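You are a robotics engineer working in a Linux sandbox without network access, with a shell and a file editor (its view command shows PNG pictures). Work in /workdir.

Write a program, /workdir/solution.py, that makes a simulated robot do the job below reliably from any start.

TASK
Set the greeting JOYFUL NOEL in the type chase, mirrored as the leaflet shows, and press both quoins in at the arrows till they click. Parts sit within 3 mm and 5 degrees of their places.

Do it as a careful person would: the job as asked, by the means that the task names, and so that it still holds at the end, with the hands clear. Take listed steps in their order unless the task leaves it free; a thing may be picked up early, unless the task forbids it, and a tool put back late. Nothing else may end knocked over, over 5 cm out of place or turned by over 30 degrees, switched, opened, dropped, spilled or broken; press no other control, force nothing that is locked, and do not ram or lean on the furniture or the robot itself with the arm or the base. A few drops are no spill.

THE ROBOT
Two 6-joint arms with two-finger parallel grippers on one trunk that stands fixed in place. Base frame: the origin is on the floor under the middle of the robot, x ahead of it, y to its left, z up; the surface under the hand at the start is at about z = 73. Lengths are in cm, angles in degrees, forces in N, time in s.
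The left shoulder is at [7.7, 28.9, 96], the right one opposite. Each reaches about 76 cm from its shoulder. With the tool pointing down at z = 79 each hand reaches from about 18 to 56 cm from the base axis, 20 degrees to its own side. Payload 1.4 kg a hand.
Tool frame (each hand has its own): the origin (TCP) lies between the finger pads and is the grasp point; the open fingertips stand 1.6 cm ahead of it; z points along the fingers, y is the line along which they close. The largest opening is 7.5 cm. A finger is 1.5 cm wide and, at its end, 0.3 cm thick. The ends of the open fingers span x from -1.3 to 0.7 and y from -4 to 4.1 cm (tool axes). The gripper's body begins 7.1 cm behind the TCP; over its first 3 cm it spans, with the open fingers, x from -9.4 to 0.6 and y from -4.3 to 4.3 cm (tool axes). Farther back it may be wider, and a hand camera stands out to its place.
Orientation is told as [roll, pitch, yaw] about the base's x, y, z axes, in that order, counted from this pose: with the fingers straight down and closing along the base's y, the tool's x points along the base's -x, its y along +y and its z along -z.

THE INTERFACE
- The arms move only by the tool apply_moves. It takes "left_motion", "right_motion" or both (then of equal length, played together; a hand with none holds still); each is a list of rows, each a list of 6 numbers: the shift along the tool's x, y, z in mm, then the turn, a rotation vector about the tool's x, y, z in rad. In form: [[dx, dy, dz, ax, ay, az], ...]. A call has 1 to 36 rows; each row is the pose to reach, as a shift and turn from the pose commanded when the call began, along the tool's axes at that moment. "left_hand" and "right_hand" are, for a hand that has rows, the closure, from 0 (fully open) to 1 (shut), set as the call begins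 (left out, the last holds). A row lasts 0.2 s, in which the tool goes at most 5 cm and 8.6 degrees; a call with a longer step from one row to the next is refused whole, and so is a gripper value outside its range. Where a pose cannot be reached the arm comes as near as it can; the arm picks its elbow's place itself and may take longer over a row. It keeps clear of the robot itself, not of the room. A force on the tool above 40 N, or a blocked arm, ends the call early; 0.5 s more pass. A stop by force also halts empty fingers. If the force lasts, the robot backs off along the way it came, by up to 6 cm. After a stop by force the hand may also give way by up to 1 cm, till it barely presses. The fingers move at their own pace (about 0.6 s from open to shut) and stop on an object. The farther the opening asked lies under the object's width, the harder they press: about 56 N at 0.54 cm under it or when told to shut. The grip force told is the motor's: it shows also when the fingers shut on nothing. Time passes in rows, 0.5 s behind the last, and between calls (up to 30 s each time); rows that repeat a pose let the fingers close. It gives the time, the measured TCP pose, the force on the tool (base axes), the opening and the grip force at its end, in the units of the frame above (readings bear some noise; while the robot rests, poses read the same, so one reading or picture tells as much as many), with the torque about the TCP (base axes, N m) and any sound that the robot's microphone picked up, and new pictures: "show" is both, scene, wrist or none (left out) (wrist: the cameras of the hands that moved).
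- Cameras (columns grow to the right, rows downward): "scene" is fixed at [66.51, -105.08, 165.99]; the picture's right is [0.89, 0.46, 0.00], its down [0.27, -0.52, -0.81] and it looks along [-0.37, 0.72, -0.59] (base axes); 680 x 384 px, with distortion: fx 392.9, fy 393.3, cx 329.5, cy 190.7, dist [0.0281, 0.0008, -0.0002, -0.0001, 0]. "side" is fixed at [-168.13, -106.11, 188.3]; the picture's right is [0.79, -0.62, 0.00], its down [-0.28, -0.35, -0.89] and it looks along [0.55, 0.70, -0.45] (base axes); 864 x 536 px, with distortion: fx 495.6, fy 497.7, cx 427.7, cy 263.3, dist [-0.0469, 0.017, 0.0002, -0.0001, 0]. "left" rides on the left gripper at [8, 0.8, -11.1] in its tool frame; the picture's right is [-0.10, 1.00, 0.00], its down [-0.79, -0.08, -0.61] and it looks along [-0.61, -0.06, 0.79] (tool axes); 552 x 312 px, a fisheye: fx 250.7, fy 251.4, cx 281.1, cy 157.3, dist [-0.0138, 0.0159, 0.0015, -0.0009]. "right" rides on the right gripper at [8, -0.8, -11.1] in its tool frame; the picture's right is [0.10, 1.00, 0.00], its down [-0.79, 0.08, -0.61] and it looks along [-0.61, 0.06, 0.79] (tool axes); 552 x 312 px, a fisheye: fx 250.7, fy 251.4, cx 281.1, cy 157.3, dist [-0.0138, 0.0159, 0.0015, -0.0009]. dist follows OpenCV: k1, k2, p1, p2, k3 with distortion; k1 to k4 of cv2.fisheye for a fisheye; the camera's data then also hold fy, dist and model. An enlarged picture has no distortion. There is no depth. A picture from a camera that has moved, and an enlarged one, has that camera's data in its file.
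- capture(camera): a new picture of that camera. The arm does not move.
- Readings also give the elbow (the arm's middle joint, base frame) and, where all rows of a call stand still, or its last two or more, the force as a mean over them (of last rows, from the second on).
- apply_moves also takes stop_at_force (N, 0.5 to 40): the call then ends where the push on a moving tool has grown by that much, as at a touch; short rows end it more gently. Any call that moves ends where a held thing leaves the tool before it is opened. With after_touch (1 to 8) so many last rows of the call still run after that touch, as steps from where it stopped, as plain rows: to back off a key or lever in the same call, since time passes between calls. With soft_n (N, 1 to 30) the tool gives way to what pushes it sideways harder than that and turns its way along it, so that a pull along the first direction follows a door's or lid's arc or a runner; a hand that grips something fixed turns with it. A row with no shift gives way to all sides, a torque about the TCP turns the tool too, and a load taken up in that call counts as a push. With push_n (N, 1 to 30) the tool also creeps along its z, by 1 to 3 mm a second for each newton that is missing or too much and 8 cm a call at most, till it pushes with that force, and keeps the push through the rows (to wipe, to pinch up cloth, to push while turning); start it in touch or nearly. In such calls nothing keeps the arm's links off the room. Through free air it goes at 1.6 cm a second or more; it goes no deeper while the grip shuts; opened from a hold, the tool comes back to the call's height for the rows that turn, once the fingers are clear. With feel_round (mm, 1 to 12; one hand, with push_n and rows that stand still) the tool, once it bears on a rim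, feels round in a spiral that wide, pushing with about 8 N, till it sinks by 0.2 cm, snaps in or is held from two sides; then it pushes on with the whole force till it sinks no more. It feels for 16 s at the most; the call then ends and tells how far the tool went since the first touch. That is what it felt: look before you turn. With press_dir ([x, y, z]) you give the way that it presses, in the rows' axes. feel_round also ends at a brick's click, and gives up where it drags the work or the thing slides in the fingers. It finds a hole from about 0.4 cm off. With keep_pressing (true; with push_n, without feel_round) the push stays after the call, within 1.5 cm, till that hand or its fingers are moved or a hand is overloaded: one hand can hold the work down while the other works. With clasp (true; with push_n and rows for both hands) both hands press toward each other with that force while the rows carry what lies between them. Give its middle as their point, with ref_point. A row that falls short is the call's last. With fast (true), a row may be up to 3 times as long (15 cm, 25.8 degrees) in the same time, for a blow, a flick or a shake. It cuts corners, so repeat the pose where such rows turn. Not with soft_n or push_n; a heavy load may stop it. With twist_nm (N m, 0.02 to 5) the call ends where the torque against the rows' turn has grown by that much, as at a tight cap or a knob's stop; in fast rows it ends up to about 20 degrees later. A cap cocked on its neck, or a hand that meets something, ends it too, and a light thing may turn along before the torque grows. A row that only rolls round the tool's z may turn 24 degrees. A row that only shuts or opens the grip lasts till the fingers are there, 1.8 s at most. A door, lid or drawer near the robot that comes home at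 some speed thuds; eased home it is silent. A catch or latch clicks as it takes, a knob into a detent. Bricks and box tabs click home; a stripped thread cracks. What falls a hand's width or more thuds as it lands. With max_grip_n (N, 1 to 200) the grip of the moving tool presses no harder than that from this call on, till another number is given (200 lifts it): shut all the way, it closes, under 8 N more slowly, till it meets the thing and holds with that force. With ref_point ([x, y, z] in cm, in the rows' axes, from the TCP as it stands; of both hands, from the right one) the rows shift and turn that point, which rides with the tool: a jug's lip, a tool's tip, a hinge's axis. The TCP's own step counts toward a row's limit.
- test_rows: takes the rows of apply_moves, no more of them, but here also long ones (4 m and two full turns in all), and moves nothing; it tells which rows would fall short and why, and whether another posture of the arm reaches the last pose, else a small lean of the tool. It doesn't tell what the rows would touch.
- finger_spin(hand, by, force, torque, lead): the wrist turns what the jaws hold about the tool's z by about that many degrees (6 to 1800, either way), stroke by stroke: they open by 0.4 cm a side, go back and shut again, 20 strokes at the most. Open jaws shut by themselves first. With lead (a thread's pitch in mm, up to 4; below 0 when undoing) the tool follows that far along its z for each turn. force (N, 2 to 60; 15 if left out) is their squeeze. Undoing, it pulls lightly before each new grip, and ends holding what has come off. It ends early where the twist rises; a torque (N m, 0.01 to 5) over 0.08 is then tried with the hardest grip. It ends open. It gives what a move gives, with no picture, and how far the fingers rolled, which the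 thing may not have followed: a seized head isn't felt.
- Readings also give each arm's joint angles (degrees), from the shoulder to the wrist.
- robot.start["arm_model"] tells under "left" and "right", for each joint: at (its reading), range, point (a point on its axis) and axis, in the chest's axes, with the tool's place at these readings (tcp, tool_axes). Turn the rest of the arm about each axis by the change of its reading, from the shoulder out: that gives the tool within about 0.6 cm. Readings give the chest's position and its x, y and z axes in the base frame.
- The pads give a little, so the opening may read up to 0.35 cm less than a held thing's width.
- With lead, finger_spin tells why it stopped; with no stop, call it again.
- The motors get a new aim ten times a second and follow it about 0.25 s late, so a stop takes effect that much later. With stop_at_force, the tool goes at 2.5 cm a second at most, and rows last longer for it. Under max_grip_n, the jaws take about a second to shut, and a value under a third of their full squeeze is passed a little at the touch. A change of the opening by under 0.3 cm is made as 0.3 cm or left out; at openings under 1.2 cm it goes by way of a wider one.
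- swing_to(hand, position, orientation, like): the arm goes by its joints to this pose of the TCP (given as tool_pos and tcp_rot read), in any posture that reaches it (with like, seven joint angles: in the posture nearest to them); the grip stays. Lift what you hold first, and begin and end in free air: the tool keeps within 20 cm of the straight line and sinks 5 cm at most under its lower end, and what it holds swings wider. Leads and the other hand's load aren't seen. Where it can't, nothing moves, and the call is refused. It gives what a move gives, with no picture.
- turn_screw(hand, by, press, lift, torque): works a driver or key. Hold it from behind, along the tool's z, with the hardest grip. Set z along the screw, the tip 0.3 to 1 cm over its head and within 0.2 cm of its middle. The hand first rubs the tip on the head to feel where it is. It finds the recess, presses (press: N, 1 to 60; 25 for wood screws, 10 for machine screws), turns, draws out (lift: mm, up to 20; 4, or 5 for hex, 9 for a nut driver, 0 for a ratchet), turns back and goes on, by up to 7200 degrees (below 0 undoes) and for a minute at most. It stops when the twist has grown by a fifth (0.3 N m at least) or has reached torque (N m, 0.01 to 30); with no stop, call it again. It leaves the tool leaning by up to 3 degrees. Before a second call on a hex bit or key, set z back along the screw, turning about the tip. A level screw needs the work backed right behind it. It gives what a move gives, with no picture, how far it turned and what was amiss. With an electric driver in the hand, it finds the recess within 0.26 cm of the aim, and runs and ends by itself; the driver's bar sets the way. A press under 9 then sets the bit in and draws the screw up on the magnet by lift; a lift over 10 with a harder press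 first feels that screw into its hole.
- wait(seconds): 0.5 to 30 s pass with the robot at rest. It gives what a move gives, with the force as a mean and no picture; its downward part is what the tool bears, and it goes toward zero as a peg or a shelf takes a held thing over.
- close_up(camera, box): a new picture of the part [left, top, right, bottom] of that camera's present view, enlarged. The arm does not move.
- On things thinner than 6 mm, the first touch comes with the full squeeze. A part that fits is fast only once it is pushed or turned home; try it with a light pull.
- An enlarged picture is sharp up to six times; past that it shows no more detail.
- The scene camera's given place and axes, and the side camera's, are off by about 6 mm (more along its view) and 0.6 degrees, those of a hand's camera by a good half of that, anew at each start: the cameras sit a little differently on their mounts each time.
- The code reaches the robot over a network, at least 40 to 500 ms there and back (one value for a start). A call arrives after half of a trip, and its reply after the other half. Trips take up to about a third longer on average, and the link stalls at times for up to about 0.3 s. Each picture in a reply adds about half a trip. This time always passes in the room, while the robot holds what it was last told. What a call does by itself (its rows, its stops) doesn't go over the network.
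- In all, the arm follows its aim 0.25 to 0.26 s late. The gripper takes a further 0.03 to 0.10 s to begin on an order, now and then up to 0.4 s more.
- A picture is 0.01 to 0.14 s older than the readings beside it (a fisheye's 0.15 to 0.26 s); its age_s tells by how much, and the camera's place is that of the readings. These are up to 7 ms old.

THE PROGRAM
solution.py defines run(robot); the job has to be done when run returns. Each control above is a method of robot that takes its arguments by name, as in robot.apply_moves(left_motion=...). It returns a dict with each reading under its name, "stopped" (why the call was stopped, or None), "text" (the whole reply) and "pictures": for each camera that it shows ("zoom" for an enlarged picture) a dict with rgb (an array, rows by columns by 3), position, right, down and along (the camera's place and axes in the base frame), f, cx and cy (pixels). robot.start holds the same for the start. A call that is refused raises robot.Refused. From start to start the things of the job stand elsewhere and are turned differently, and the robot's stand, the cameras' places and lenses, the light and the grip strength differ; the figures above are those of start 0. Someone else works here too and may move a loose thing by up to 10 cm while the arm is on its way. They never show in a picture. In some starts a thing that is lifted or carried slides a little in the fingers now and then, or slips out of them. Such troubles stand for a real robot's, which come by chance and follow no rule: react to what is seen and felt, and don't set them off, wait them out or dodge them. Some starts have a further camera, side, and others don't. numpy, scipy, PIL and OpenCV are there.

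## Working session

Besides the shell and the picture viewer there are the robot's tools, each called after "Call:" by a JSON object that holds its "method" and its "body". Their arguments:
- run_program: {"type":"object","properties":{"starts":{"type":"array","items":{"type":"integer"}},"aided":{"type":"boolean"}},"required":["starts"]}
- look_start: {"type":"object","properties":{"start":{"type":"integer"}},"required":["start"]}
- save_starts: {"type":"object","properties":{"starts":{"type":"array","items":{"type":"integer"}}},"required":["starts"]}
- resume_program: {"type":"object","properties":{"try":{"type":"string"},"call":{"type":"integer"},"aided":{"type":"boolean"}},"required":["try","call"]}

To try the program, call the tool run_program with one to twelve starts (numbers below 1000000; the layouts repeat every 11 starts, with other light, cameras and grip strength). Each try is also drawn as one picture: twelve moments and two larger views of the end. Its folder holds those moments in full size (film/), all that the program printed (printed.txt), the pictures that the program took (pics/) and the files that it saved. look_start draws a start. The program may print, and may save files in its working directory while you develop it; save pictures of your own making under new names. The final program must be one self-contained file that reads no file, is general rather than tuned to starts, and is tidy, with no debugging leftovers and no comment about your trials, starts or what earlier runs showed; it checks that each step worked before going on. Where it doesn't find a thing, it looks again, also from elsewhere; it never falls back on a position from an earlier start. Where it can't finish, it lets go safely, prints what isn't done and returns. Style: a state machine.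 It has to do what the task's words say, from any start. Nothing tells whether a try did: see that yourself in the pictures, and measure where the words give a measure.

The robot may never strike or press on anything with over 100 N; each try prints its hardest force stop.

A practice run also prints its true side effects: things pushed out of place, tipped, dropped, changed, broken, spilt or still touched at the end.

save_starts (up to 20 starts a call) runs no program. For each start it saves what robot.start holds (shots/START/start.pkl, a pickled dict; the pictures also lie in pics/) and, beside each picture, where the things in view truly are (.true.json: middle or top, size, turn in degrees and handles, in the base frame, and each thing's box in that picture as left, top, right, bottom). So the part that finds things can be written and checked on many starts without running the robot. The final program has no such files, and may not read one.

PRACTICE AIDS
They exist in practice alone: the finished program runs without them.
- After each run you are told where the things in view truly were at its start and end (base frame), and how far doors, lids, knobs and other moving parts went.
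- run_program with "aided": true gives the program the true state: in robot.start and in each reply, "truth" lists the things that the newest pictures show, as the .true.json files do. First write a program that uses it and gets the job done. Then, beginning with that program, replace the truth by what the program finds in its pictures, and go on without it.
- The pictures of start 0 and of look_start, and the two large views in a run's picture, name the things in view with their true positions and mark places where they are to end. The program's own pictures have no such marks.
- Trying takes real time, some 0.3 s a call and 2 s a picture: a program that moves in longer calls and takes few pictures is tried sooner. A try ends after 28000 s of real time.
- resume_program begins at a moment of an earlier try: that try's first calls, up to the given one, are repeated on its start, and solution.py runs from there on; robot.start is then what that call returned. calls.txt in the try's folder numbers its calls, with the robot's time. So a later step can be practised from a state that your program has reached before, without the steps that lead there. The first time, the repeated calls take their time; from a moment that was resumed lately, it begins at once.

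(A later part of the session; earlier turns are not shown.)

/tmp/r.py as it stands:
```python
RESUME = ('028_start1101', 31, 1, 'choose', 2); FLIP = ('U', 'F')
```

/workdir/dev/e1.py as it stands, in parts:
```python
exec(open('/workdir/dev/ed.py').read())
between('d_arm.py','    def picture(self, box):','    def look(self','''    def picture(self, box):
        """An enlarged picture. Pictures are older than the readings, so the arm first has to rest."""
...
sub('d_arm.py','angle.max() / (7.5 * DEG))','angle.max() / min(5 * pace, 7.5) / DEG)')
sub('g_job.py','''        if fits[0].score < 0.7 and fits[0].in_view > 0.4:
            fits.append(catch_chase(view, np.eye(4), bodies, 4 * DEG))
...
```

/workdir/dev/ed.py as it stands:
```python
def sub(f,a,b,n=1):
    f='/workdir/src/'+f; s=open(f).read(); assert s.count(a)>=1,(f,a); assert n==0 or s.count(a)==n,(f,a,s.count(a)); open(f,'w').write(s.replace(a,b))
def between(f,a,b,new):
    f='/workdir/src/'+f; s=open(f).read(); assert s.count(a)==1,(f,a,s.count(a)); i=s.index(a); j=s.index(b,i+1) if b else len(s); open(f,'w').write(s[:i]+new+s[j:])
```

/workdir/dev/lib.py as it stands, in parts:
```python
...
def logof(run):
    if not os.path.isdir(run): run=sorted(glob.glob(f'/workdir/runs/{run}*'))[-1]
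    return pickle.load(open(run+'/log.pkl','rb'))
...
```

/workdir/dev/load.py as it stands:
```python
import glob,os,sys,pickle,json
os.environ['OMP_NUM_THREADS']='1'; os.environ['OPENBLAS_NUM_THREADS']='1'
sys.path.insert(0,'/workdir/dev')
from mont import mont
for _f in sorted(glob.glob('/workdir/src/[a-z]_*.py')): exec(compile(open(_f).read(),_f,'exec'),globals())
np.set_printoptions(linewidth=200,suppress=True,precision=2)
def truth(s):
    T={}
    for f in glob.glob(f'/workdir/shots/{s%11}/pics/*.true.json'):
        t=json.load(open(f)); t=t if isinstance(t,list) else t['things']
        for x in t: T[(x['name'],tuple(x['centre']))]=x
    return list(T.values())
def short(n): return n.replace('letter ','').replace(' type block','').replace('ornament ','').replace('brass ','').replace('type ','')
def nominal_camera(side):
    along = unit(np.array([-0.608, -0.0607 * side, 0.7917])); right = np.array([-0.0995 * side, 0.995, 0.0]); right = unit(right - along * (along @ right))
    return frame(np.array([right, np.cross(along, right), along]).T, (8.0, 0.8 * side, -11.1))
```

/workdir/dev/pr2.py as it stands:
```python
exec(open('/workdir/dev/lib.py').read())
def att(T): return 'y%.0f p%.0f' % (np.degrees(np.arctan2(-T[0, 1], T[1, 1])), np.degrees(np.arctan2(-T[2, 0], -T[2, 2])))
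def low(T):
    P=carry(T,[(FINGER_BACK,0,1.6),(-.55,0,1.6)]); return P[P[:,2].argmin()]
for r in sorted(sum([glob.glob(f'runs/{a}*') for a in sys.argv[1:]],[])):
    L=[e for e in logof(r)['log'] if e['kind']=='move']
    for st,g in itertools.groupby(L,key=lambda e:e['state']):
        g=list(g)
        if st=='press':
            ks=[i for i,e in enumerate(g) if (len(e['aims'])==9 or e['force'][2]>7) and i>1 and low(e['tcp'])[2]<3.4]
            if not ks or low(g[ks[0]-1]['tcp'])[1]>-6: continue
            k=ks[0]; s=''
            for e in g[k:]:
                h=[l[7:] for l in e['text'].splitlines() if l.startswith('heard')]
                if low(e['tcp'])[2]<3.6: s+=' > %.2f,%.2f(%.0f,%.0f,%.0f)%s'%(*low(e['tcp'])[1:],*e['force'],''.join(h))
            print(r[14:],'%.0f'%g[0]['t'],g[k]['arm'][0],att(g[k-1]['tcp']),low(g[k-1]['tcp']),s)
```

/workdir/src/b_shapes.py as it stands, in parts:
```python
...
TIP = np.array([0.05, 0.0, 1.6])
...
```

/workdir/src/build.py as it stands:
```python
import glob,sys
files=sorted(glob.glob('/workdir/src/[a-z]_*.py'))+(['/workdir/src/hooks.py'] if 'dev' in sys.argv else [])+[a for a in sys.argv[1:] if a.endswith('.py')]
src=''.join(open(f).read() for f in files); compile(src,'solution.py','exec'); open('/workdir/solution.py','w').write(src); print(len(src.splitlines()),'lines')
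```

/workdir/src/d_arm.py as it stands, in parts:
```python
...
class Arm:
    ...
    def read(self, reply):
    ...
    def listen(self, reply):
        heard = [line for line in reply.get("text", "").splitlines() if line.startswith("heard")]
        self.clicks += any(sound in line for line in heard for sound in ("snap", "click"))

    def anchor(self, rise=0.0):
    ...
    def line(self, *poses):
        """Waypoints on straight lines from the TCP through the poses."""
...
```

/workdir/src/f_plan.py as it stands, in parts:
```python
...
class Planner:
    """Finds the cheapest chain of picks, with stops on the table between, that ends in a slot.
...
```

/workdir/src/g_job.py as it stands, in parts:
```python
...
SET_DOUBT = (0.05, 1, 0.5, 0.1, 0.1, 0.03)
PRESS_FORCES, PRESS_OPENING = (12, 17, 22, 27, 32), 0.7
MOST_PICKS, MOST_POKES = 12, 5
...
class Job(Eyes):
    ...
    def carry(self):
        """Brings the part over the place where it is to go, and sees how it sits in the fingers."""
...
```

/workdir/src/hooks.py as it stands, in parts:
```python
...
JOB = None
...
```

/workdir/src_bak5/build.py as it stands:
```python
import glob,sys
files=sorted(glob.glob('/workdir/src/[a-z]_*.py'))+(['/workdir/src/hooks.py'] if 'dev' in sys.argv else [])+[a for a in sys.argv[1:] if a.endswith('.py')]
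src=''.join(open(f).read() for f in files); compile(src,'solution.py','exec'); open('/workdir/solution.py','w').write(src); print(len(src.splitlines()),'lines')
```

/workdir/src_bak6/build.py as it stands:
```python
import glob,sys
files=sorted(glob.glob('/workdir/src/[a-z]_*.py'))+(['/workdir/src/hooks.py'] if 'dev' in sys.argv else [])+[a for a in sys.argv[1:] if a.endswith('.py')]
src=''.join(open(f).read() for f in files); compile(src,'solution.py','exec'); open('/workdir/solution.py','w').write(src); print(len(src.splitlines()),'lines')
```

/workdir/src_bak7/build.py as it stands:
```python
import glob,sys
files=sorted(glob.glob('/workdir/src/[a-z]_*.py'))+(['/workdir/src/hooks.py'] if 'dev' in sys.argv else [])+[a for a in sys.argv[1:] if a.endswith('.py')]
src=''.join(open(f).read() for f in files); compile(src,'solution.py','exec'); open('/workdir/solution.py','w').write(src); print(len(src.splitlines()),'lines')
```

```bash
cd /workdir; cat > dev/inject3.py <<'E'

# ---- development: press off centre to see how much error the press bears
_poke0 = Planner.best_poke
def _poke(pl, part, point, force, *a):
    if force[2] and JOB.presses == 1: point = point + (0, OFF, 0)
    return _poke0(pl, part, point, force, *a)
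Planner.best_poke = _poke
E
echo "RESUME = ('034_start50054', 63, 6, 'check', 1); OFF = -0.4" > /tmp/r.py; python src/build.py dev /tmp/r.py dev/shim.py dev/inject3.py
```

```text
2168 lines
```

Call:
{"method": "resume_program", "body": {"try": "034_start50054", "call": 307}}

```text
start 50054: the program ran to its end; ended at 740 s after 29 calls; force stops 0; side effects: none; picture: runs/035_start50054/film.png
truly, at the start (base frame, cm): letter j type block middle [51.0, 32.7, 74.3], turned 95.0 degrees; letter o type block middle [41.3, -14.1, 75.1], turned 90.0 degrees; letter y type block middle [43.0, 15.4, 75.1], turned 73.0 degrees; letter f type block middle [66.0, -21.4, 75.1], turned -157.0 degrees; letter u type block middle [38.9, -25.1, 74.9], turned -125.0 degrees; letter l type block middle [65.7, -4.8, 75.1], turned -144.0 degrees; star type block middle [55.4, -15.2, 75.1], turned -96.0 degrees; letter n type block middle [49.1, 23.1, 75.1], turned -56.0 degrees; letter o type block middle [43.1, -31.4, 75.1], turned 127.0 degrees; letter e type block middle [55.2, 13.0, 75.1], turned 23.0 degrees; letter l type block middle [39.9, -2.1, 75.1], turned -21.0 degrees; star type block middle [43.9, 4.4, 75.1], turned -40.0 degrees; ornament rule middle [60.7, 20.5, 75.1], turned -90.0 degrees; brass quoin middle [57.8, -23.0, 74.7], turned 148.0 degrees; brass quoin middle [58.1, -33.6, 74.7], turned -74.0 degrees
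truly, at the end (base frame, cm): letter j type block middle [58.4, -7.5, 75.6], turned -90.0 degrees; letter o type block middle [58.4, -4.9, 75.6], turned 90.0 degrees; letter y type block middle [58.4, -2.3, 75.6], turned -90.0 degrees; letter f type block middle [58.4, 0.2, 75.6], turned -90.0 degrees; letter u type block middle [58.3, 2.8, 75.6], turned -90.0 degrees; letter l type block middle [65.7, -4.8, 75.1], turned -144.0 degrees; star type block middle [55.4, -15.2, 75.1], turned -96.0 degrees; letter n type block middle [49.1, 23.1, 75.1], turned -56.0 degrees; letter o type block middle [43.1, -31.4, 75.1], turned 127.0 degrees; letter e type block middle [55.2, 13.0, 75.1], turned 23.0 degrees; letter l type block middle [58.3, 5.4, 75.6], turned -90.0 degrees; star type block middle [43.9, 4.4, 75.1], turned -40.0 degrees; ornament rule middle [60.7, 20.5, 75.1], turned -90.0 degrees; brass quoin middle [57.8, -23.0, 74.7], turned 148.0 degrees; brass quoin middle [58.4, -9.8, 75.7], turned -90.0 degrees
The forme is set and locked.
```

```bash
cd /workdir; python dev/pr2.py 035; grep "CHECK q\|INTERR\|Error" runs/035*/trace.txt | cut -c1-120; echo "RESUME = ('034_start50054', 63, 6, 'check', 1); OFF = 0.4" > /tmp/r.py; python src/build.py dev /tmp/r.py dev/shim.py dev/inject3.py
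```

```text
50054 694 r y-0 p25 [ 3.77 -8.23  3.07]  > -8.22,2.57(-1,-1,12) > -8.27,2.25(0,-0,16) > -8.09,2.06(-1,-1,19) > -8.14,1.72(0,0,24) > -8.16,1.02(2,0,27) > -8.35,3.01(1,0,-0)
50054 721 r y-0 p20 [ 3.73 -8.14  2.95]  > -7.94,2.51(2,0,12) > -8.09,2.28(-2,-2,17)snap > -8.21,3.02(2,0,1)
   CHECK quoin [ 0.    1.9   0.68 -0.36  0.39] lean 0.5
   CHECK quoin [ 0.    1.83 -0.47  0.31  0.3 ] lean 0.4
2168 lines
```

Call:
{"method": "resume_program", "body": {"try": "034_start50054", "call": 307}}

```text
start 50054: the program ran to its end; ended at 717 s after 18 calls; force stops 0; side effects: none; picture: runs/036_start50054/film.png
truly, at the start (base frame, cm): letter j type block middle [51.0, 32.7, 74.3], turned 95.0 degrees; letter o type block middle [41.3, -14.1, 75.1], turned 90.0 degrees; letter y type block middle [43.0, 15.4, 75.1], turned 73.0 degrees; letter f type block middle [66.0, -21.4, 75.1], turned -157.0 degrees; letter u type block middle [38.9, -25.1, 74.9], turned -125.0 degrees; letter l type block middle [65.7, -4.8, 75.1], turned -144.0 degrees; star type block middle [55.4, -15.2, 75.1], turned -96.0 degrees; letter n type block middle [49.1, 23.1, 75.1], turned -56.0 degrees; letter o type block middle [43.1, -31.4, 75.1], turned 127.0 degrees; letter e type block middle [55.2, 13.0, 75.1], turned 23.0 degrees; letter l type block middle [39.9, -2.1, 75.1], turned -21.0 degrees; star type block middle [43.9, 4.4, 75.1], turned -40.0 degrees; ornament rule middle [60.7, 20.5, 75.1], turned -90.0 degrees; brass quoin middle [57.8, -23.0, 74.7], turned 148.0 degrees; brass quoin middle [58.1, -33.6, 74.7], turned -74.0 degrees
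truly, at the end (base frame, cm): letter j type block middle [58.4, -7.5, 75.6], turned -90.0 degrees; letter o type block middle [58.4, -4.9, 75.6], turned 90.0 degrees; letter y type block middle [58.4, -2.3, 75.6], turned -90.0 degrees; letter f type block middle [58.4, 0.2, 75.6], turned -90.0 degrees; letter u type block middle [58.4, 2.8, 75.6], turned -90.0 degrees; letter l type block middle [65.7, -4.8, 75.1], turned -144.0 degrees; star type block middle [55.4, -15.2, 75.1], turned -96.0 degrees; letter n type block middle [49.1, 23.1, 75.1], turned -56.0 degrees; letter o type block middle [43.1, -31.4, 75.1], turned 127.0 degrees; letter e type block middle [55.2, 13.0, 75.1], turned 23.0 degrees; letter l type block middle [58.3, 5.4, 75.6], turned -90.0 degrees; star type block middle [43.9, 4.4, 75.1], turned -40.0 degrees; ornament rule middle [60.7, 20.5, 75.1], turned -90.0 degrees; brass quoin middle [57.8, -23.0, 74.7], turned 148.0 degrees; brass quoin middle [58.4, -9.8, 75.7], turned -90.0 degrees
The forme is set and locked.
```

```bash
cd /workdir; python dev/pr2.py 036; grep "CHECK q\|INTERR\|Error" runs/036*/trace.txt | cut -c1-120
```

```text
50054 694 r y-0 p25 [ 3.77 -7.38  3.05]  > -7.31,2.60(3,1,14) > -7.30,2.37(1,-0,15) > -7.52,1.98(1,-1,21)snap > -7.59,3.09(-3,-1,-1)
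   CHECK quoin [ 0.    1.97  1.01 -0.05  0.36] lean 0.4
```

```bash
cd /workdir; cat > dev/s1.py <<'E'
exec(open('/workdir/dev/lib.py').read())
L=[e for e in logof('034_start20021')['log'] if e['kind']=='move'][-8:]
for e in L: print('%.1f'%e['t'],e['state'],len(e['aims']),carry(e['tcp'],TIP),e['force'],[l for l in e['text'].splitlines() if not l.startswith(('left','right','chest','time'))])
E
python dev/s1.py | cut -c1-220; grep -h SOUND runs/0[23]*/trace.txt | sort | uniq -c
```

```text
1341.5 press 6 [-3.43 -7.93  5.75] [-2.1, -0.4, 0.0] ['stops so far: 1, the hardest at 54 N']
1343.1 press 4 [-3.35 -7.96  3.78] [3.2, 1.5, 0.3] ['stops so far: 1, the hardest at 54 N']
1344.6 press 4 [-3.3  -7.84  3.3 ] [-2.0, -0.9, 1.9] ['stops so far: 1, the hardest at 54 N']
1347.2 press 9 [-3.52 -7.87  3.04] [0.6, -0.7, 12.8] ['stops so far: 1, the hardest at 54 N']
1349.8 press 9 [-3.51 -7.89  2.83] [-1.1, -0.7, 18.8] ['heard: snap', 'stops so far: 1, the hardest at 54 N']
1352.3 press 9 [-3.38 -7.83  3.28] [-1.6, -1.5, 0.3] ['heard: pop', 'stops so far: 1, the hardest at 54 N']
1354.1 press 5 [-3.42 -7.87  6.06] [-0.1, -0.2, -0.6] ['heard: snap', 'stops so far: 1, the hardest at 54 N']
1358.9 finish 20 [-27.63 -57.4   23.38] [0.7, 1.2, -0.3] ['stops so far: 1, the hardest at 54 N']
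      1    SOUND ['heard: pop']
     64    SOUND ['heard: snap']
```

```bash
cd /workdir; python - <<'E'
exec(open('/workdir/dev/ed.py').read())
sub('d_arm.py','''        heard = [line for line in reply.get("text", "").splitlines() if line.startswith("heard")]
        self.clicks += any(sound in line for line in heard for sound in ("snap", "click"))
''','''        """Counts the clicks of quoins that go home, less the pops of those that come loose again."""
        heard = " ".join(line for line in reply.get("text", "").splitlines() if line.startswith("heard"))
        self.clicks += heard.count("snap") + heard.count("click") - heard.count("pop")
''')
sub('g_job.py','(12, 17, 22, 27, 32), 0.7','(12, 17, 22, 28, 34), 0.7')
E
grep INTERRUPTED runs/034_start40043/trace.txt | head -1 | cut -c1-200; python src/build.py dev; cp -r src src_bak8; timeout 500 python dev/p2.py "range(3)"
```

```text
   INTERRUPTED stopped in row 9 (right hand): the arm was blocked (hand on something outside); the commanded pose is now the measured one open 0.0 (4.0,-7.6,3.9 y-0 p36 r0) [29. 61. 59. 29. 17. 27.] r
2135 lines
0 18 picks []
1 17 picks []
2 20 picks []
```

Call:
{"method": "run_program", "body": {"starts": [121000,132001,143002,154003,165004,176005,187006,198007,209008,220009,231010]}}

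```text
start 121000: the program ran to its end; ended at 1124 s after 577 calls; force stops 0; side effects: none; picture: runs/037_start121000/film.png
truly, at the start (base frame, cm): letter j type block middle [55.9, 11.5, 75.1], turned 15.0 degrees; letter o type block middle [66.3, -7.5, 75.1], turned -19.0 degrees; letter y type block middle [44.9, 13.9, 75.1], turned -12.0 degrees; letter f type block middle [39.0, -23.2, 74.9], turned -116.0 degrees; letter u type block middle [52.2, -22.5, 75.1], turned -54.0 degrees; letter l type block middle [65.5, 16.6, 75.1], turned 4.0 degrees; star type block middle [64.1, -22.3, 75.1], turned -122.0 degrees; letter n type block middle [38.8, 8.2, 74.8], turned 98.0 degrees; letter o type block middle [65.5, 1.5, 75.1], turned 7.0 degrees; letter e type block middle [43.9, 0.2, 75.1], turned 120.0 degrees; letter l type block middle [44.6, -30.1, 75.1], turned 0.0 degrees; star type block middle [42.3, -5.4, 75.1], turned -138.0 degrees; ornament rule middle [56.7, 24.5, 75.1], turned -22.0 degrees; brass quoin middle [58.1, -27.9, 74.7], turned 53.0 degrees; brass quoin middle [65.3, -34.1, 74.7], turned -22.0 degrees
truly, at the end (base frame, cm): letter j type block middle [58.4, -12.5, 75.6], turned -90.0 degrees; letter o type block middle [58.4, -9.9, 75.6], turned 90.0 degrees; letter y type block middle [58.4, -7.4, 75.6], turned -90.0 degrees; letter f type block middle [58.4, -4.8, 75.6], turned -90.0 degrees; letter u type block middle [58.3, -2.2, 75.6], turned -90.0 degrees; letter l type block middle [51.1, -2.2, 75.6], turned -90.0 degrees; star type block middle [51.1, -12.5, 75.6], turned -90.0 degrees; letter n type block middle [51.1, -9.9, 75.6], turned 90.0 degrees; letter o type block middle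 [51.1, -7.4, 75.6], turned 90.0 degrees; letter e type block middle [51.1, -4.8, 75.6], turned -90.0 degrees; letter l type block middle [58.4, 0.4, 75.6], turned -90.0 degrees; star type block middle [51.1, 0.4, 75.6], turned -90.0 degrees; ornament rule middle [54.8, -7.1, 75.6], turned -90.0 degrees; brass quoin middle [58.4, -14.8, 75.7], turned -90.0 degrees; brass quoin middle [51.1, -14.8, 75.7], turned -90.0 degrees
The forme is set and locked.

start 132001: the program ran to its end; ended at 1046 s after 550 calls; force stops 0; side effects: none; picture: runs/037_start132001/film.png
truly, at the start (base frame, cm): letter j type block middle [39.0, 3.8, 74.9], turned -52.0 degrees; letter o type block middle [45.1, -10.5, 75.1], turned -178.0 degrees; letter y type block middle [46.9, 21.1, 75.1], turned -87.0 degrees; letter f type block middle [54.6, -22.7, 75.1], turned -29.0 degrees; letter u type block middle [46.1, -21.9, 75.1], turned 65.0 degrees; letter l type block middle [42.0, 12.5, 75.1], turned -62.0 degrees; star type block middle [38.4, -28.4, 74.6], turned 0.0 degrees; letter n type block middle [42.1, -2.4, 75.1], turned -118.0 degrees; letter o type block middle [62.1, -35.7, 74.7], turned 28.0 degrees; letter e type block middle [43.6, 31.2, 74.7], turned 163.0 degrees; letter l type block middle [63.2, -22.0, 75.1], turned -108.0 degrees; star type block middle [69.8, 24.2, 75.1], turned -110.0 degrees; ornament rule middle [57.8, 27.2, 75.1], turned -64.0 degrees; brass quoin middle [66.6, -9.9, 74.7], turned -162.0 degrees; brass quoin middle [66.4, -27.9, 74.7], turned 109.0 degrees
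truly, at the end (base frame, cm): letter j type block middle [58.4, -7.5, 75.6], turned -90.0 degrees; letter o type block middle [51.1, -2.3, 75.6], turned -90.0 degrees; letter y type block middle [58.4, -2.3, 75.6], turned -90.0 degrees; letter f type block middle [58.4, 0.3, 75.6], turned -90.0 degrees; letter u type block middle [58.4, 2.9, 75.6], turned -90.0 degrees; letter l type block middle [58.4, 5.5, 75.6], turned -90.0 degrees; star type block middle [51.1, -7.5, 75.6], turned -90.0 degrees; letter n type block middle [51.1, -4.9, 75.6], turned -90.0 degrees; letter o type block middle [58.4, -4.9, 75.6], turned 90.0 degrees; letter e type block middle [51.1, 0.2, 75.6], turned -90.0 degrees; letter l type block middle [51.1, 2.8, 75.6], turned -90.0 degrees; star type block middle [51.1, 5.4, 75.6], turned -90.0 degrees; ornament rule middle [54.7, -2.0, 75.6], turned -90.0 degrees; brass quoin middle [58.4, -9.8, 75.7], turned -90.0 degrees; brass quoin middle [51.1, -9.8, 75.7], turned -90.0 degrees
The forme is set and locked.

start 143002: the program ran to its end; ended at 1135 s after 590 calls; force stops 0; side effects: none; picture: runs/037_start143002/film.png
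truly, at the start (base frame, cm): letter j type block middle [39.2, 12.8, 75.0], turned 122.0 degrees; letter o type block middle [47.7, -27.2, 75.1], turned -140.0 degrees; letter y type block middle [41.5, 6.2, 75.1], turned 162.0 degrees; letter f type block middle [55.4, -32.9, 75.1], turned 160.0 degrees; letter u type block middle [49.2, -15.7, 75.1], turned 124.0 degrees; letter l type block middle [65.6, 22.9, 75.1], turned 167.0 degrees; star type block middle [38.6, -13.8, 74.8], turned -119.0 degrees; letter n type block middle [39.8, 27.4, 75.1], turned 48.0 degrees; letter o type block middle [66.5, -26.1, 75.1], turned -100.0 degrees; letter e type block middle [52.4, 11.7, 75.1], turned 115.0 degrees; letter l type block middle [36.9, -1.5, 74.3], turned 179.0 degrees; star type block middle [46.7, 21.3, 75.1], turned -96.0 degrees; ornament rule middle [65.3, 9.8, 75.1], turned -90.0 degrees; brass quoin middle [64.1, -16.5, 74.7], turned -90.0 degrees; brass quoin middle [64.1, -31.9, 74.7], turned 118.0 degrees
truly, at the end (base frame, cm): letter j type block middle [58.4, -7.5, 75.6], turned -90.0 degrees; letter o type block middle [58.4, -4.9, 75.6], turned -90.0 degrees; letter y type block middle [58.4, -2.4, 75.6], turned -90.0 degrees; letter f type block middle [58.3, 0.2, 75.6], turned -90.0 degrees; letter u type block middle [58.4, 2.8, 75.6], turned -90.0 degrees; letter l type block middle [51.1, 2.8, 75.6], turned -90.0 degrees; star type block middle [51.1, -7.5, 75.6], turned -90.0 degrees; letter n type block middle [51.1, -4.9, 75.6], turned 90.0 degrees; letter o type block middle [51.1, -2.4, 75.6], turned -90.0 degrees; letter e type block middle [51.0, 0.2, 75.6], turned -90.0 degrees; letter l type block middle [58.4, 5.4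, 75.6], turned -90.0 degrees; star type block middle [51.1, 5.4, 75.6], turned -90.0 degrees; ornament rule middle [54.7, -2.0, 75.6], turned -90.0 degrees; brass quoin middle [58.4, -9.8, 75.7], turned -90.0 degrees; brass quoin middle [51.1, -9.8, 75.7], turned -90.0 degrees
The forme is set and locked.

start 154003: the program ran to its end; ended at 1194 s after 626 calls; force stops 0; side effects: none; picture: runs/037_start154003/film.png
truly, at the start (base frame, cm): letter j type block middle [47.1, 23.8, 75.1], turned -82.0 degrees; letter o type block middle [49.0, -18.9, 75.1], turned 30.0 degrees; letter y type block middle [43.0, 11.4, 75.1], turned -9.0 degrees; letter f type block middle [48.6, -25.1, 75.1], turned -71.0 degrees; letter u type block middle [66.2, -2.9, 75.1], turned 36.0 degrees; letter l type block middle [65.1, 26.8, 75.1], turned -176.0 degrees; star type block middle [43.3, -8.2, 75.1], turned -43.0 degrees; letter n type block middle [40.0, 30.4, 75.1], turned 111.0 degrees; letter o type block middle [41.9, -25.1, 75.1], turned 48.0 degrees; letter e type block middle [43.0, 3.2, 75.1], turned -31.0 degrees; letter l type block middle [58.5, -27.8, 75.1], turned 104.0 degrees; star type block middle [47.6, 35.7, 74.9], turned 168.0 degrees; ornament rule middle [60.7, 25.5, 75.1], turned -90.0 degrees; brass quoin middle [66.0, -13.7, 74.7], turned 58.0 degrees; brass quoin middle [64.0, -27.5, 74.7], turned 170.0 degrees; type chase middle [54.7, 3.0, 74.7], turned -90.0 degrees
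truly, at the end (base frame, cm): letter j type block middle [58.4, -2.5, 75.6], turned -90.0 degrees; letter o type block middle [51.1, 2.6, 75.6], turned 90.0 degrees; letter y type block middle [58.3, 2.6, 75.6], turned -90.0 degrees; letter f type block middle [58.4, 5.2, 75.6], turned -90.0 degrees; letter u type block middle [58.3, 7.8, 75.6], turned -90.0 degrees; letter l type block middle [51.1, 7.8, 75.6], turned -90.0 degrees; star type block middle [51.0, 10.4, 75.6], turned -90.0 degrees; letter n type block middle [51.1, 0.1, 75.6], turned 90.0 degrees; letter o type block middle [58.4, 0.1, 75.6], turned 90.0 degrees; letter e type block middle [51.1, 5.2, 75.6], turned -90.0 degrees; letter l type block middle [58.3, 10.4, 75.6], turned -90.0 degrees; star type block middle [51.1, -2.5, 75.6], turned -90.0 degrees; ornament rule middle [54.7, 2.9, 75.6], turned -90.0 degrees; brass quoin middle [58.4, -4.8, 75.7], turned -90.0 degrees; brass quoin middle [51.1, -4.8, 75.7], turned -90.0 degrees
The forme is set and locked.

start 165004: the program ran to its end; ended at 1620 s after 695 calls; force stops 0; side effects: none; picture: runs/037_start165004/film.png
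truly, at the start (base frame, cm): letter j type block middle [51.0, 32.7, 74.3], turned 95.0 degrees; letter o type block middle [41.3, -14.1, 75.1], turned 90.0 degrees; letter y type block middle [43.0, 15.4, 75.1], turned 73.0 degrees; letter f type block middle [66.0, -21.4, 75.1], turned -157.0 degrees; letter u type block middle [38.9, -25.2, 74.9], turned -125.0 degrees; letter l type block middle [65.7, -4.8, 75.1], turned -144.0 degrees; star type block middle [55.4, -15.2, 75.1], turned -96.0 degrees; letter n type block middle [49.1, 23.1, 75.1], turned -56.0 degrees; letter o type block middle [43.1, -31.4, 75.1], turned 127.0 degrees; letter e type block middle [55.2, 13.0, 75.1], turned 23.0 degrees; letter l type block middle [39.9, -2.1, 75.1], turned -21.0 degrees; star type block middle [43.9, 4.4, 75.1], turned -40.0 degrees; ornament rule middle [60.7, 20.5, 75.1], turned -90.0 degrees; brass quoin middle [57.8, -23.0, 74.7], turned 148.0 degrees; brass quoin middle [58.1, -33.6, 74.7], turned -74.0 degrees; type chase middle [54.7, -2.0, 74.7], turned -90.0 degrees
truly, at the end (base frame, cm): letter j type block middle [58.4, -7.5, 75.6], turned -90.0 degrees; letter o type block middle [58.4, -4.9, 75.6], turned 90.0 degrees; letter y type block middle [58.4, -2.3, 75.6], turned -90.0 degrees; letter f type block middle [58.4, 0.3, 75.6], turned -90.0 degrees; letter u type block middle [58.3, 2.9, 75.6], turned -90.0 degrees; letter l type block middle [51.1, 2.9, 75.6], turned -90.0 degrees; star type block middle [51.1, -7.5, 75.6], turned -90.0 degrees; letter n type block middle [51.1, -4.9, 75.6], turned -90.0 degrees; letter o type block middle [51.1, -2.3, 75.6], turned 90.0 degrees; letter e type block middle [51.1, 0.3, 75.6],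 turned -90.0 degrees; letter l type block middle [58.3, 5.5, 75.6], turned -90.0 degrees; star type block middle [51.1, 5.4, 75.6], turned -90.0 degrees; ornament rule middle [54.7, -1.9, 75.6], turned -90.0 degrees; brass quoin middle [51.1, -9.8, 75.7], turned -90.0 degrees; brass quoin middle [58.4, -9.8, 75.7], turned -89.0 degrees
The forme is set and locked.

start 176005: the program ran to its end; ended at 1177 s after 605 calls; force stops 0; side effects: none; picture: runs/037_start176005/film.png
truly, at the start (base frame, cm): letter j type block middle [40.6, 14.1, 75.1], turned -154.0 degrees; letter o type block middle [40.8, -29.2, 75.1], turned -5.0 degrees; letter y type block middle [41.9, -1.0, 75.1], turned -34.0 degrees; letter f type block middle [39.9, -13.0, 75.1], turned 58.0 degrees; letter u type block middle [67.2, -29.4, 75.1], turned -4.0 degrees; letter l type block middle [41.6, -21.5, 75.1], turned 82.0 degrees; star type block middle [55.6, -36.2, 75.1], turned -77.0 degrees; letter n type block middle [40.4, 22.1, 75.1], turned -177.0 degrees; letter o type block middle [40.2, -36.7, 75.1], turned -96.0 degrees; letter e type block middle [42.8, 5.8, 75.1], turned 13.0 degrees; letter l type block middle [67.5, -36.5, 75.1], turned 148.0 degrees; star type block middle [52.2, 23.1, 75.1], turned -86.0 degrees; ornament rule middle [62.6, 13.5, 75.1], turned 62.0 degrees; brass quoin middle [65.0, -21.7, 74.7], turned 165.0 degrees; brass quoin middle [60.6, -39.8, 74.4], turned -90.0 degrees; type chase middle [54.7, -7.0, 74.7], turned -90.0 degrees
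truly, at the end (base frame, cm): letter j type block middle [58.4, -12.5, 75.6], turned -90.0 degrees; letter o type block middle [51.1, -7.4, 75.6], turned -90.0 degrees; letter y type block middle [58.4, -7.4, 75.6], turned -90.0 degrees; letter f type block middle [58.4, -4.8, 75.6], turned -90.0 degrees; letter u type block middle [58.4, -2.2, 75.6], turned -90.0 degrees; letter l type block middle [58.4, 0.4, 75.6], turned -90.0 degrees; star type block middle [51.1, 0.4, 75.6], turned -90.0 degrees; letter n type block middle [51.1, -9.9, 75.6], turned -90.0 degrees; letter o type block middle [58.4, -10.0, 75.6], turned -90.0 degrees; letter e type block middle [51.1, -4.8, 75.6], turned -90.0 degrees; letter l type block middle [51.1, -2.2, 75.6], turned -90.0 degrees; star type block middle [51.1, -12.6, 75.6], turned -90.0 degrees; ornament rule middle [54.7, -6.9, 75.6], turned 90.0 degrees; brass quoin middle [58.4, -14.8, 75.7], turned -90.0 degrees; brass quoin middle [51.1, -14.8, 75.7], turned -90.0 degrees
The forme is set and locked.

start 187006: the program ran to its end; ended at 1215 s after 608 calls; force stops 0; side effects: none; picture: runs/037_start187006/film.png
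truly, at the start (base frame, cm): letter j type block middle [65.8, 32.1, 75.1], turned 34.0 degrees; letter o type block middle [42.0, -7.3, 75.1], turned -60.0 degrees; letter y type block middle [65.9, 0.4, 75.1], turned 53.0 degrees; letter f type block middle [36.9, 2.5, 74.3], turned -11.0 degrees; letter u type block middle [43.0, 9.3, 75.1], turned -83.0 degrees; letter l type block middle [55.2, 26.3, 75.1], turned -117.0 degrees; star type block middle [46.2, -26.9, 75.1], turned -114.0 degrees; letter n type block middle [65.3, 6.2, 75.1], turned -92.0 degrees; letter o type block middle [56.6, -30.2, 74.7], turned 152.0 degrees; letter e type block middle [36.4, 29.7, 74.3], turned -18.0 degrees; letter l type block middle [38.6, -12.6, 74.7], turned 93.0 degrees; star type block middle [64.8, 23.6, 75.1], turned 80.0 degrees; ornament rule middle [50.4, 34.9, 75.1], turned 6.0 degrees; brass quoin middle [66.9, -18.4, 74.7], turned 139.0 degrees; brass quoin middle [64.2, -25.4, 74.7], turned -145.0 degrees; type chase middle [54.7, 3.0, 74.7], turned -90.0 degrees
truly, at the end (base frame, cm): letter j type block middle [58.4, -2.5, 75.6], turned -90.0 degrees; letter o type block middle [51.0, 2.7, 75.6], turned -90.0 degrees; letter y type block middle [58.4, 2.7, 75.6], turned -90.0 degrees; letter f type block middle [58.4, 5.3, 75.6], turned -90.0 degrees; letter u type block middle [58.3, 7.8, 75.6], turned -90.0 degrees; letter l type block middle [58.4, 10.4, 75.6], turned -90.0 degrees; star type block middle [51.1, 10.4, 75.6], turned -90.0 degrees; letter n type block middle [51.1, 0.1, 75.6], turned -90.0 degrees; letter o type block middle [58.4, 0.1, 75.6], turned 90.0 degrees; letter e type block middle [51.1, 5.3, 75.6], turned -90.0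 degrees; letter l type block middle [51.1, 7.8, 75.6], turned -90.0 degrees; star type block middle [51.1, -2.5, 75.6], turned -90.0 degrees; ornament rule middle [54.7, 3.0, 75.6], turned -90.0 degrees; brass quoin middle [51.1, -4.8, 75.7], turned -90.0 degrees; brass quoin middle [58.4, -4.8, 75.7], turned -89.0 degrees
The forme is set and locked.

start 198007: the program ran to its end; ended at 1188 s after 650 calls; force stops 0; side effects: none; picture: runs/037_start198007/film.png
truly, at the start (base frame, cm): letter j type block middle [44.9, 41.6, 74.7], turned 38.0 degrees; letter o type block middle [41.5, -25.2, 74.7], turned -130.0 degrees; letter y type block middle [36.8, 20.3, 74.3], turned 153.0 degrees; letter f type block middle [39.8, 6.2, 75.1], turned 71.0 degrees; letter u type block middle [58.3, -25.9, 74.5], turned 75.0 degrees; letter l type block middle [56.2, 27.2, 75.1], turned -36.0 degrees; star type block middle [65.3, -25.1, 74.8], turned -30.0 degrees; letter n type block middle [54.0, 21.4, 75.1], turned 104.0 degrees; letter o type block middle [65.6, 4.7, 75.1], turned 61.0 degrees; letter e type block middle [46.2, 28.4, 75.1], turned 154.0 degrees; letter l type block middle [42.9, -17.0, 75.1], turned -162.0 degrees; star type block middle [53.3, 39.0, 75.1], turned 83.0 degrees; ornament rule middle [65.0, 38.1, 75.1], turned 125.0 degrees; brass quoin middle [61.8, -8.7, 74.7], turned 125.0 degrees; brass quoin middle [68.6, -19.0, 74.7], turned -17.0 degrees; type chase middle [54.7, 8.0, 74.7], turned -90.0 degrees
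truly, at the end (base frame, cm): letter j type block middle [58.4, 2.4, 75.6], turned -91.0 degrees; letter o type block middle [51.1, 7.6, 75.6], turned -90.0 degrees; letter y type block middle [58.4, 7.6, 75.6], turned -90.0 degrees; letter f type block middle [58.4, 10.2, 75.6], turned -90.0 degrees; letter u type block middle [58.3, 12.8, 75.6], turned -90.0 degrees; letter l type block middle [58.3, 15.4, 75.6], turned -90.0 degrees; star type block middle [51.1, 2.5, 75.6], turned -90.0 degrees; letter n type block middle [51.1, 5.1, 75.6], turned 90.0 degrees; letter o type block middle [58.3, 5.0, 75.6], turned 90.0 degrees; letter e type block middle [51.1, 10.2, 75.6], turned -90.0 degrees; letter l type block middle [51.1, 12.8, 75.6], turned -90.0 degrees; star type block middle [51.1, 15.4, 75.6], turned -90.0 degrees; ornament rule middle [54.7, 7.9, 75.6], turned 90.0 degrees; brass quoin middle [51.1, 0.2, 75.6], turned -89.0 degrees; brass quoin middle [58.4, 0.2, 75.7], turned -90.0 degrees
The forme is set and locked.

start 209008: the program ran to its end; ended at 1157 s after 597 calls; force stops 0; side effects: none; picture: runs/037_start209008/film.png
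truly, at the start (base frame, cm): letter j type block middle [43.2, 29.1, 75.1], turned 150.0 degrees; letter o type block middle [39.0, -22.3, 74.9], turned -81.0 degrees; letter y type block middle [40.7, 34.6, 75.1], turned -95.0 degrees; letter f type block middle [67.9, -21.3, 75.1], turned -22.0 degrees; letter u type block middle [39.1, -14.8, 74.9], turned 70.0 degrees; letter l type block middle [49.0, 33.8, 75.1], turned 102.0 degrees; star type block middle [51.3, -25.0, 74.8], turned 28.0 degrees; letter n type block middle [45.1, 39.8, 75.1], turned -93.0 degrees; letter o type block middle [41.6, -1.2, 75.1], turned -104.0 degrees; letter e type block middle [38.6, 5.0, 74.7], turned 84.0 degrees; letter l type block middle [60.1, -24.7, 74.9], turned 130.0 degrees; star type block middle [66.0, 27.8, 75.1], turned 92.0 degrees; ornament rule middle [64.2, 36.1, 75.1], turned -18.0 degrees; brass quoin middle [66.2, -4.0, 74.7], turned 48.0 degrees; brass quoin middle [62.2, -13.8, 74.7], turned -64.0 degrees; type chase middle [54.7, 8.0, 74.7], turned -90.0 degrees
truly, at the end (base frame, cm): letter j type block middle [58.4, 2.4, 75.6], turned -90.0 degrees; letter o type block middle [51.1, 7.6, 75.6], turned -90.0 degrees; letter y type block middle [58.4, 7.6, 75.6], turned -90.0 degrees; letter f type block middle [58.4, 10.2, 75.6], turned -90.0 degrees; letter u type block middle [58.3, 12.8, 75.6], turned -90.0 degrees; letter l type block middle [58.3, 15.4, 75.6], turned -90.0 degrees; star type block middle [51.0, 15.4, 75.6], turned -90.0 degrees; letter n type block middle [51.1, 5.0, 75.6], turned -90.0 degrees; letter o type block middle [58.4, 5.0, 75.6], turned -90.0 degrees; letter e type block middle [51.1, 10.2, 75.6], turned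 -90.0 degrees; letter l type block middle [51.1, 12.8, 75.6], turned -90.0 degrees; star type block middle [51.1, 2.4, 75.6], turned -90.0 degrees; ornament rule middle [54.7, 8.1, 75.6], turned 90.0 degrees; brass quoin middle [58.4, 0.2, 75.6], turned -89.0 degrees; brass quoin middle [51.1, 0.2, 75.6], turned -91.0 degrees
The forme is set and locked.

start 220009: the program ran to its end; ended at 726 s after 373 calls; force stops 0; side effects: none; picture: runs/037_start220009/film.png
truly, at the start (base frame, cm): letter j type block middle [45.1, 20.0, 75.1], turned 8.0 degrees; letter o type block middle [68.1, -28.0, 75.1], turned 15.0 degrees; letter y type block middle [55.4, 26.5, 75.1], turned -164.0 degrees; letter f type block middle [54.3, -26.5, 75.1], turned 151.0 degrees; letter u type block middle [66.3, 2.5, 75.1], turned -115.0 degrees; letter l type block middle [40.4, 29.4, 75.1], turned 10.0 degrees; star type block middle [42.6, -36.9, 74.3], turned -151.0 degrees; letter n type block middle [53.6, 15.4, 75.1], turned 30.0 degrees; letter o type block middle [39.0, -25.4, 74.9], turned -71.0 degrees; letter e type block middle [40.3, 7.5, 75.1], turned -166.0 degrees; letter l type block middle [44.0, 1.6, 75.1], turned 67.0 degrees; star type block middle [39.1, 20.5, 74.9], turned -149.0 degrees; ornament rule middle [62.4, 18.2, 75.1], turned 68.0 degrees; brass quoin middle [65.1, -11.2, 74.7], turned -25.0 degrees; brass quoin middle [67.8, -19.0, 74.7], turned 176.0 degrees; type chase middle [54.7, -2.0, 74.7], turned -90.0 degrees
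truly, at the end (base frame, cm): letter j type block middle [58.4, -7.6, 75.6], turned -90.0 degrees; letter o type block middle [68.1, -28.0, 75.1], turned 15.0 degrees; letter y type block middle [58.4, -2.4, 75.6], turned -90.0 degrees; letter f type block middle [58.4, 0.2, 75.6], turned -90.0 degrees; letter u type block middle [58.3, 2.8, 75.6], turned -90.0 degrees; letter l type block middle [58.3, 5.4, 75.6], turned -90.0 degrees; star type block middle [42.6, -36.9, 74.3], turned -151.0 degrees; letter n type block middle [58.7, 22.6, 75.1], turned 26.0 degrees; letter o type block middle [58.4, -5.0, 75.6], turned -90.0 degrees; letter e type block middle [40.3, 7.5, 75.1], turned -166.0 degrees; letter l type block middle [44.0, 1.6, 75.1], turned 67.0 degrees; star type block middle [39.0, 20.5, 74.9], turned -150.0 degrees; ornament rule middle [62.4, 18.2, 75.1], turned 68.0 degrees; brass quoin middle [32.5, -21.5, 74.2], turned -152.0 degrees; brass quoin middle [67.8, -19.0, 74.7], turned 176.0 degrees
Not done: quoin (far row), rule (middle row), star (near row), L (near row), E (near row), O (near row), N (near row), star (near row), quoin (near row)

start 231010: the program ran to its end; ended at 1208 s after 636 calls; force stops 0; side effects: none; picture: runs/037_start231010/film.png
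truly, at the start (base frame, cm): letter j type block middle [49.1, 14.5, 75.1], turned -120.0 degrees; letter o type block middle [48.0, -28.0, 75.1], turned -147.0 degrees; letter y type block middle [39.9, -5.6, 75.1], turned -13.0 degrees; letter f type block middle [60.9, -37.4, 75.1], turned -60.0 degrees; letter u type block middle [38.5, -24.8, 74.7], turned 105.0 degrees; letter l type block middle [42.6, 1.6, 75.1], turned -135.0 degrees; star type block middle [53.7, -25.3, 75.1], turned -123.0 degrees; letter n type block middle [45.9, 26.0, 74.8], turned 37.0 degrees; letter o type block middle [45.4, -34.1, 75.1], turned -4.0 degrees; letter e type block middle [52.0, 20.9, 75.1], turned 69.0 degrees; letter l type block middle [49.8, -39.7, 74.8], turned 174.0 degrees; star type block middle [55.3, 6.7, 75.1], turned 91.0 degrees; ornament rule middle [60.7, 15.5, 75.1], turned -90.0 degrees; brass quoin middle [62.0, -20.3, 74.7], turned -92.0 degrees; brass quoin middle [60.6, -29.5, 74.7], turned -170.0 degrees
truly, at the end (base frame, cm): letter j type block middle [58.4, -12.5, 75.6], turned -90.0 degrees; letter o type block middle [58.4, -9.9, 75.6], turned -90.0 degrees; letter y type block middle [58.4, -7.3, 75.6], turned -90.0 degrees; letter f type block middle [58.4, -4.7, 75.6], turned -90.0 degrees; letter u type block middle [58.4, -2.2, 75.6], turned -90.0 degrees; letter l type block middle [58.4, 0.4, 75.6], turned -90.0 degrees; star type block middle [51.1, 0.4, 75.6], turned -90.0 degrees; letter n type block middle [51.1, -9.9, 75.6], turned 90.0 degrees; letter o type block middle [51.1, -7.3, 75.6], turned -90.0 degrees; letter e type block middle [51.1, -4.7, 75.6], turned -90.0 degrees; letter l type block middle [51.1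, -2.2, 75.6], turned -90.0 degrees; star type block middle [51.1, -12.5, 75.6], turned -90.0 degrees; ornament rule middle [54.7, -7.0, 75.6], turned -90.0 degrees; brass quoin middle [51.1, -14.8, 75.7], turned -90.0 degrees; brass quoin middle [58.4, -14.8, 75.7], turned 90.0 degrees
The forme is set and locked.
```

```bash
cd /workdir; python dev/sum.py 037 | cut -c10-330; awk '/INSPECT.*quoin/{p=1} p' runs/037_start220009/trace.txt | grep -v "learn\|  way\|settle\|^CARRY" | cut -c1-140 | tail -42
```

```text
121000 20 picks; real 1169 s, 104 pictures, | chk |y|1.0 z-0.7..1.1 lean5.0 | INTERRUPTED stopped in row 4 (right interrupted: stopped in row 4 (right RECOVER#55:quoin LOST#55:quoin SEARCH#55['quoin'] q(1,1) PRESS#66:rule LOST#76:L SEARCH#76['E'] INTERRUPTED stopped in row 6 (left interrupted: stopped in row 6 (left REC
132001 20 picks; real 1096 s, 101 pictures, | chk |y|1.2 z-0.4..1.2 lean1.6 | LOST#39:F SEARCH#39['F'] q(1,0) q(1,1) FINISH#101:quoin
143002 22 picks; real 1179 s, 107 pictures, | chk |y|0.9 z-0.2..1.1 lean2.0 | SEARCH#27['L'] q(1,2) q(1,1) FINISH#107:quoin
154003 21 picks; real 1196 s, 110 pictures, | chk |y|2.4 z-0.3..1.5 lean2.0 | F:6hops#46 held#49:Y s5(-3,6,-0) Y:3hops#52 q(0,1) held#80:L s7(1,-1,5) q(1,1) FINISH#110:quoin
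165004 19 picks; real 1455 s, 133 pictures, | chk |y|2.1 z-0.4..1.1 lean2.2 | SEARCH#26['J'] q(1,2) held#97:rule s-2(-0,0,-1) LOST#126:star q(1,0) FINISH#133:quoin
176005 20 picks; real 1276 s, 103 pictures, | chk |y|1.4 z0.0..0.9 lean1.5 | F:2hops#44 q(1,1) held#90:star s5(-5,4,-0) star:7hops#93 star:7hops#95 q(1,0) FINISH#103:quoin
187006 23 picks; real 1234 s, 108 pictures, | chk |y|0.7 z-0.3..1.1 lean1.9 | SEARCH#26['F','E'] q(1,3) q(0,0) FINISH#108:quoin
198007 21 picks; real 1197 s, 126 pictures, | chk |y|2.1 z0.0..1.5 lean2.2 | SEARCH#27['star'] LOST#52:U SEARCH#52['U'] q(1,3) q(1,1) SOUND ['heard: pop'] FINISH#126:quoin
209008 22 picks; real 1213 s, 104 pictures, | chk |y|2.0 z-0.3..1.9 lean1.9 | F:2hops#40 LOST#51:J q(1,0) SOUND ['heard: pop'] q(1,4) rule:2hops#68 L:2hops#78 quoin:2hops#103 q(1,2) FINISH#104:quoin
220009 16 picks; real 761 s, 74 pictures, 2 | chk |y|0.7 z-0.2..0.7 lean1.2 | INTERRUPTED stopped in row 5 (right interrupted: stopped in row 5 (right RECOVER#60:quoin LOST#60:quoin SEARCH#60['quoin'] INTERRUPTED stopped in row 7 (right interrupted: stopped in row 7 (right RECOVER#63:quoin LOST#63:quoin SEARCH#63['quoin
231010 22 picks; real 1243 s, 112 pictures, | chk |y|1.5 z-0.2..1.3 lean2.1 | LOST#33:U SEARCH#33['U'] INTERRUPTED stopped in row 5 (left interrupted: stopped in row 5 (left RECOVER#61:quoin LOST#61:quoin SEARCH#61['quoin'] q(-0,36) q(-0,36) q(0,34) q(-0,35) q(-0,0) q(1,0) FINISH#112:quoin
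   grip 0.00 -> 1.48 55.1
   INTERRUPTED stopped in row 5 (right hand): the held thing left the tool; the commanded pose is now the measured one open 0.0 (-21.3,-4.1,
   interrupted: stopped in row 5 (right hand): the held thing left the tool; the commanded pose is now the measured one
RECOVER t593 #60 
DROPPED t595 #60 
LOST t595 #60 quoin(-21.28,-3.92,7.69|-45 t0) 0.89
SEARCH t595 #60 ['quoin']
INSPECT t599 #61 quoin(-23.13,-5.29,0.99|139 t167) 0.52
TAKE t606 #62 quoin(-23.26,-4.90,0.22|138 t0) right 4.4 (-23.3,-4.9,0.9 y48 p30 r0) open 3.8
   track #63 quoin s0.75 v1.00 [ 1.1  -0.63 -2.82  0.02  0.09 -0.38]
   grip 0.00 -> 1.48 55.0
   INTERRUPTED stopped in row 7 (right hand): the held thing left the tool; the commanded pose is now the measured one open 0.0 (-0.3,-5.8,5
   interrupted: stopped in row 7 (right hand): the held thing left the tool; the commanded pose is now the measured one
RECOVER t623 #63 
DROPPED t625 #63 
LOST t625 #63 quoin(-0.18,-5.79,7.93|99 t1) 1.02
SEARCH t625 #63 ['quoin']
INSPECT t637 #65 quoin(-9.45,-4.57,1.87|58 t90) 0.64
TAKE t646 #66 quoin(-9.44,-4.52,1.99|-98 t90) right 5.5 (-9.6,-4.5,1.2 y-12 p55 r-0) open 3.8
   track #67 quoin s0.39 v1.00 [ 4.42  0.5  -5.97  1.4  11.02  3.4 ]
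INSPECT t653 #67 quoin(-9.44,-4.52,1.99|-98 t90) 0.64
TAKE t658 #68 quoin(-9.43,-4.63,2.00|-100 t90) right 5.5 (-9.6,-4.6,1.3 y-13 p55 r-0) open 3.8
   track #69 quoin s0.43 v1.00 [ 1.81  1.68 -6.39  2.1  11.22 -1.27]
INSPECT t664 #69 quoin(-9.43,-4.63,2.00|-100 t90) 0.67
TAKE t669 #70 quoin(-9.38,-4.64,1.95|-82 t90) right 5.5 (-9.5,-4.6,1.2 y-13 p55 r-0) open 3.8
   track #71 quoin s0.48 v1.00 [ 2.27  1.67 -7.44  2.28 11.58 -1.24]
   grip 0.00 -> 1.52 55.5
   held #72 quoin s4.7 [-0.95  0.11  0.14 -0.02 -1.38  0.02]
PUT_DOWN t690 #72 quoin(-21.50,-20.00,0.35|30 t0) (-21.1,-20.7,0.7 y120 p-36 r-0) cost 4.4
   slide [-1.16 -0.04  0.59  0.3   0.34 -0.16] part z 0.01
   grip 3.10 -> 3.12 0.0
TAKE t698 #72 quoin(-21.66,-19.98,0.35|30 t0) right 4.4 (-21.7,-19.9,1.0 y-60 p30 r-0) open 3.8
   track #73 quoin s0.79 v1.00 [ 1.26  2.15 -3.04  0.06  0.11 -0.06]
   grip 0.00 -> 1.50 55.2
   INTERRUPTED stopped in row 4 (right hand): the held thing left the tool; the commanded pose is now the measured one open 0.0 (-21.6,-19.8
   interrupted: stopped in row 4 (right hand): the held thing left the tool; the commanded pose is now the measured one
RECOVER t716 #73 
DROPPED t717 #73 
LOST t717 #73 quoin(-21.63,-19.87,7.44|30 t0) 0.89
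SEARCH t717 #73 ['quoin']
FINISH t722 #74 
END real 761 s, 74 pictures, 218 moves
```

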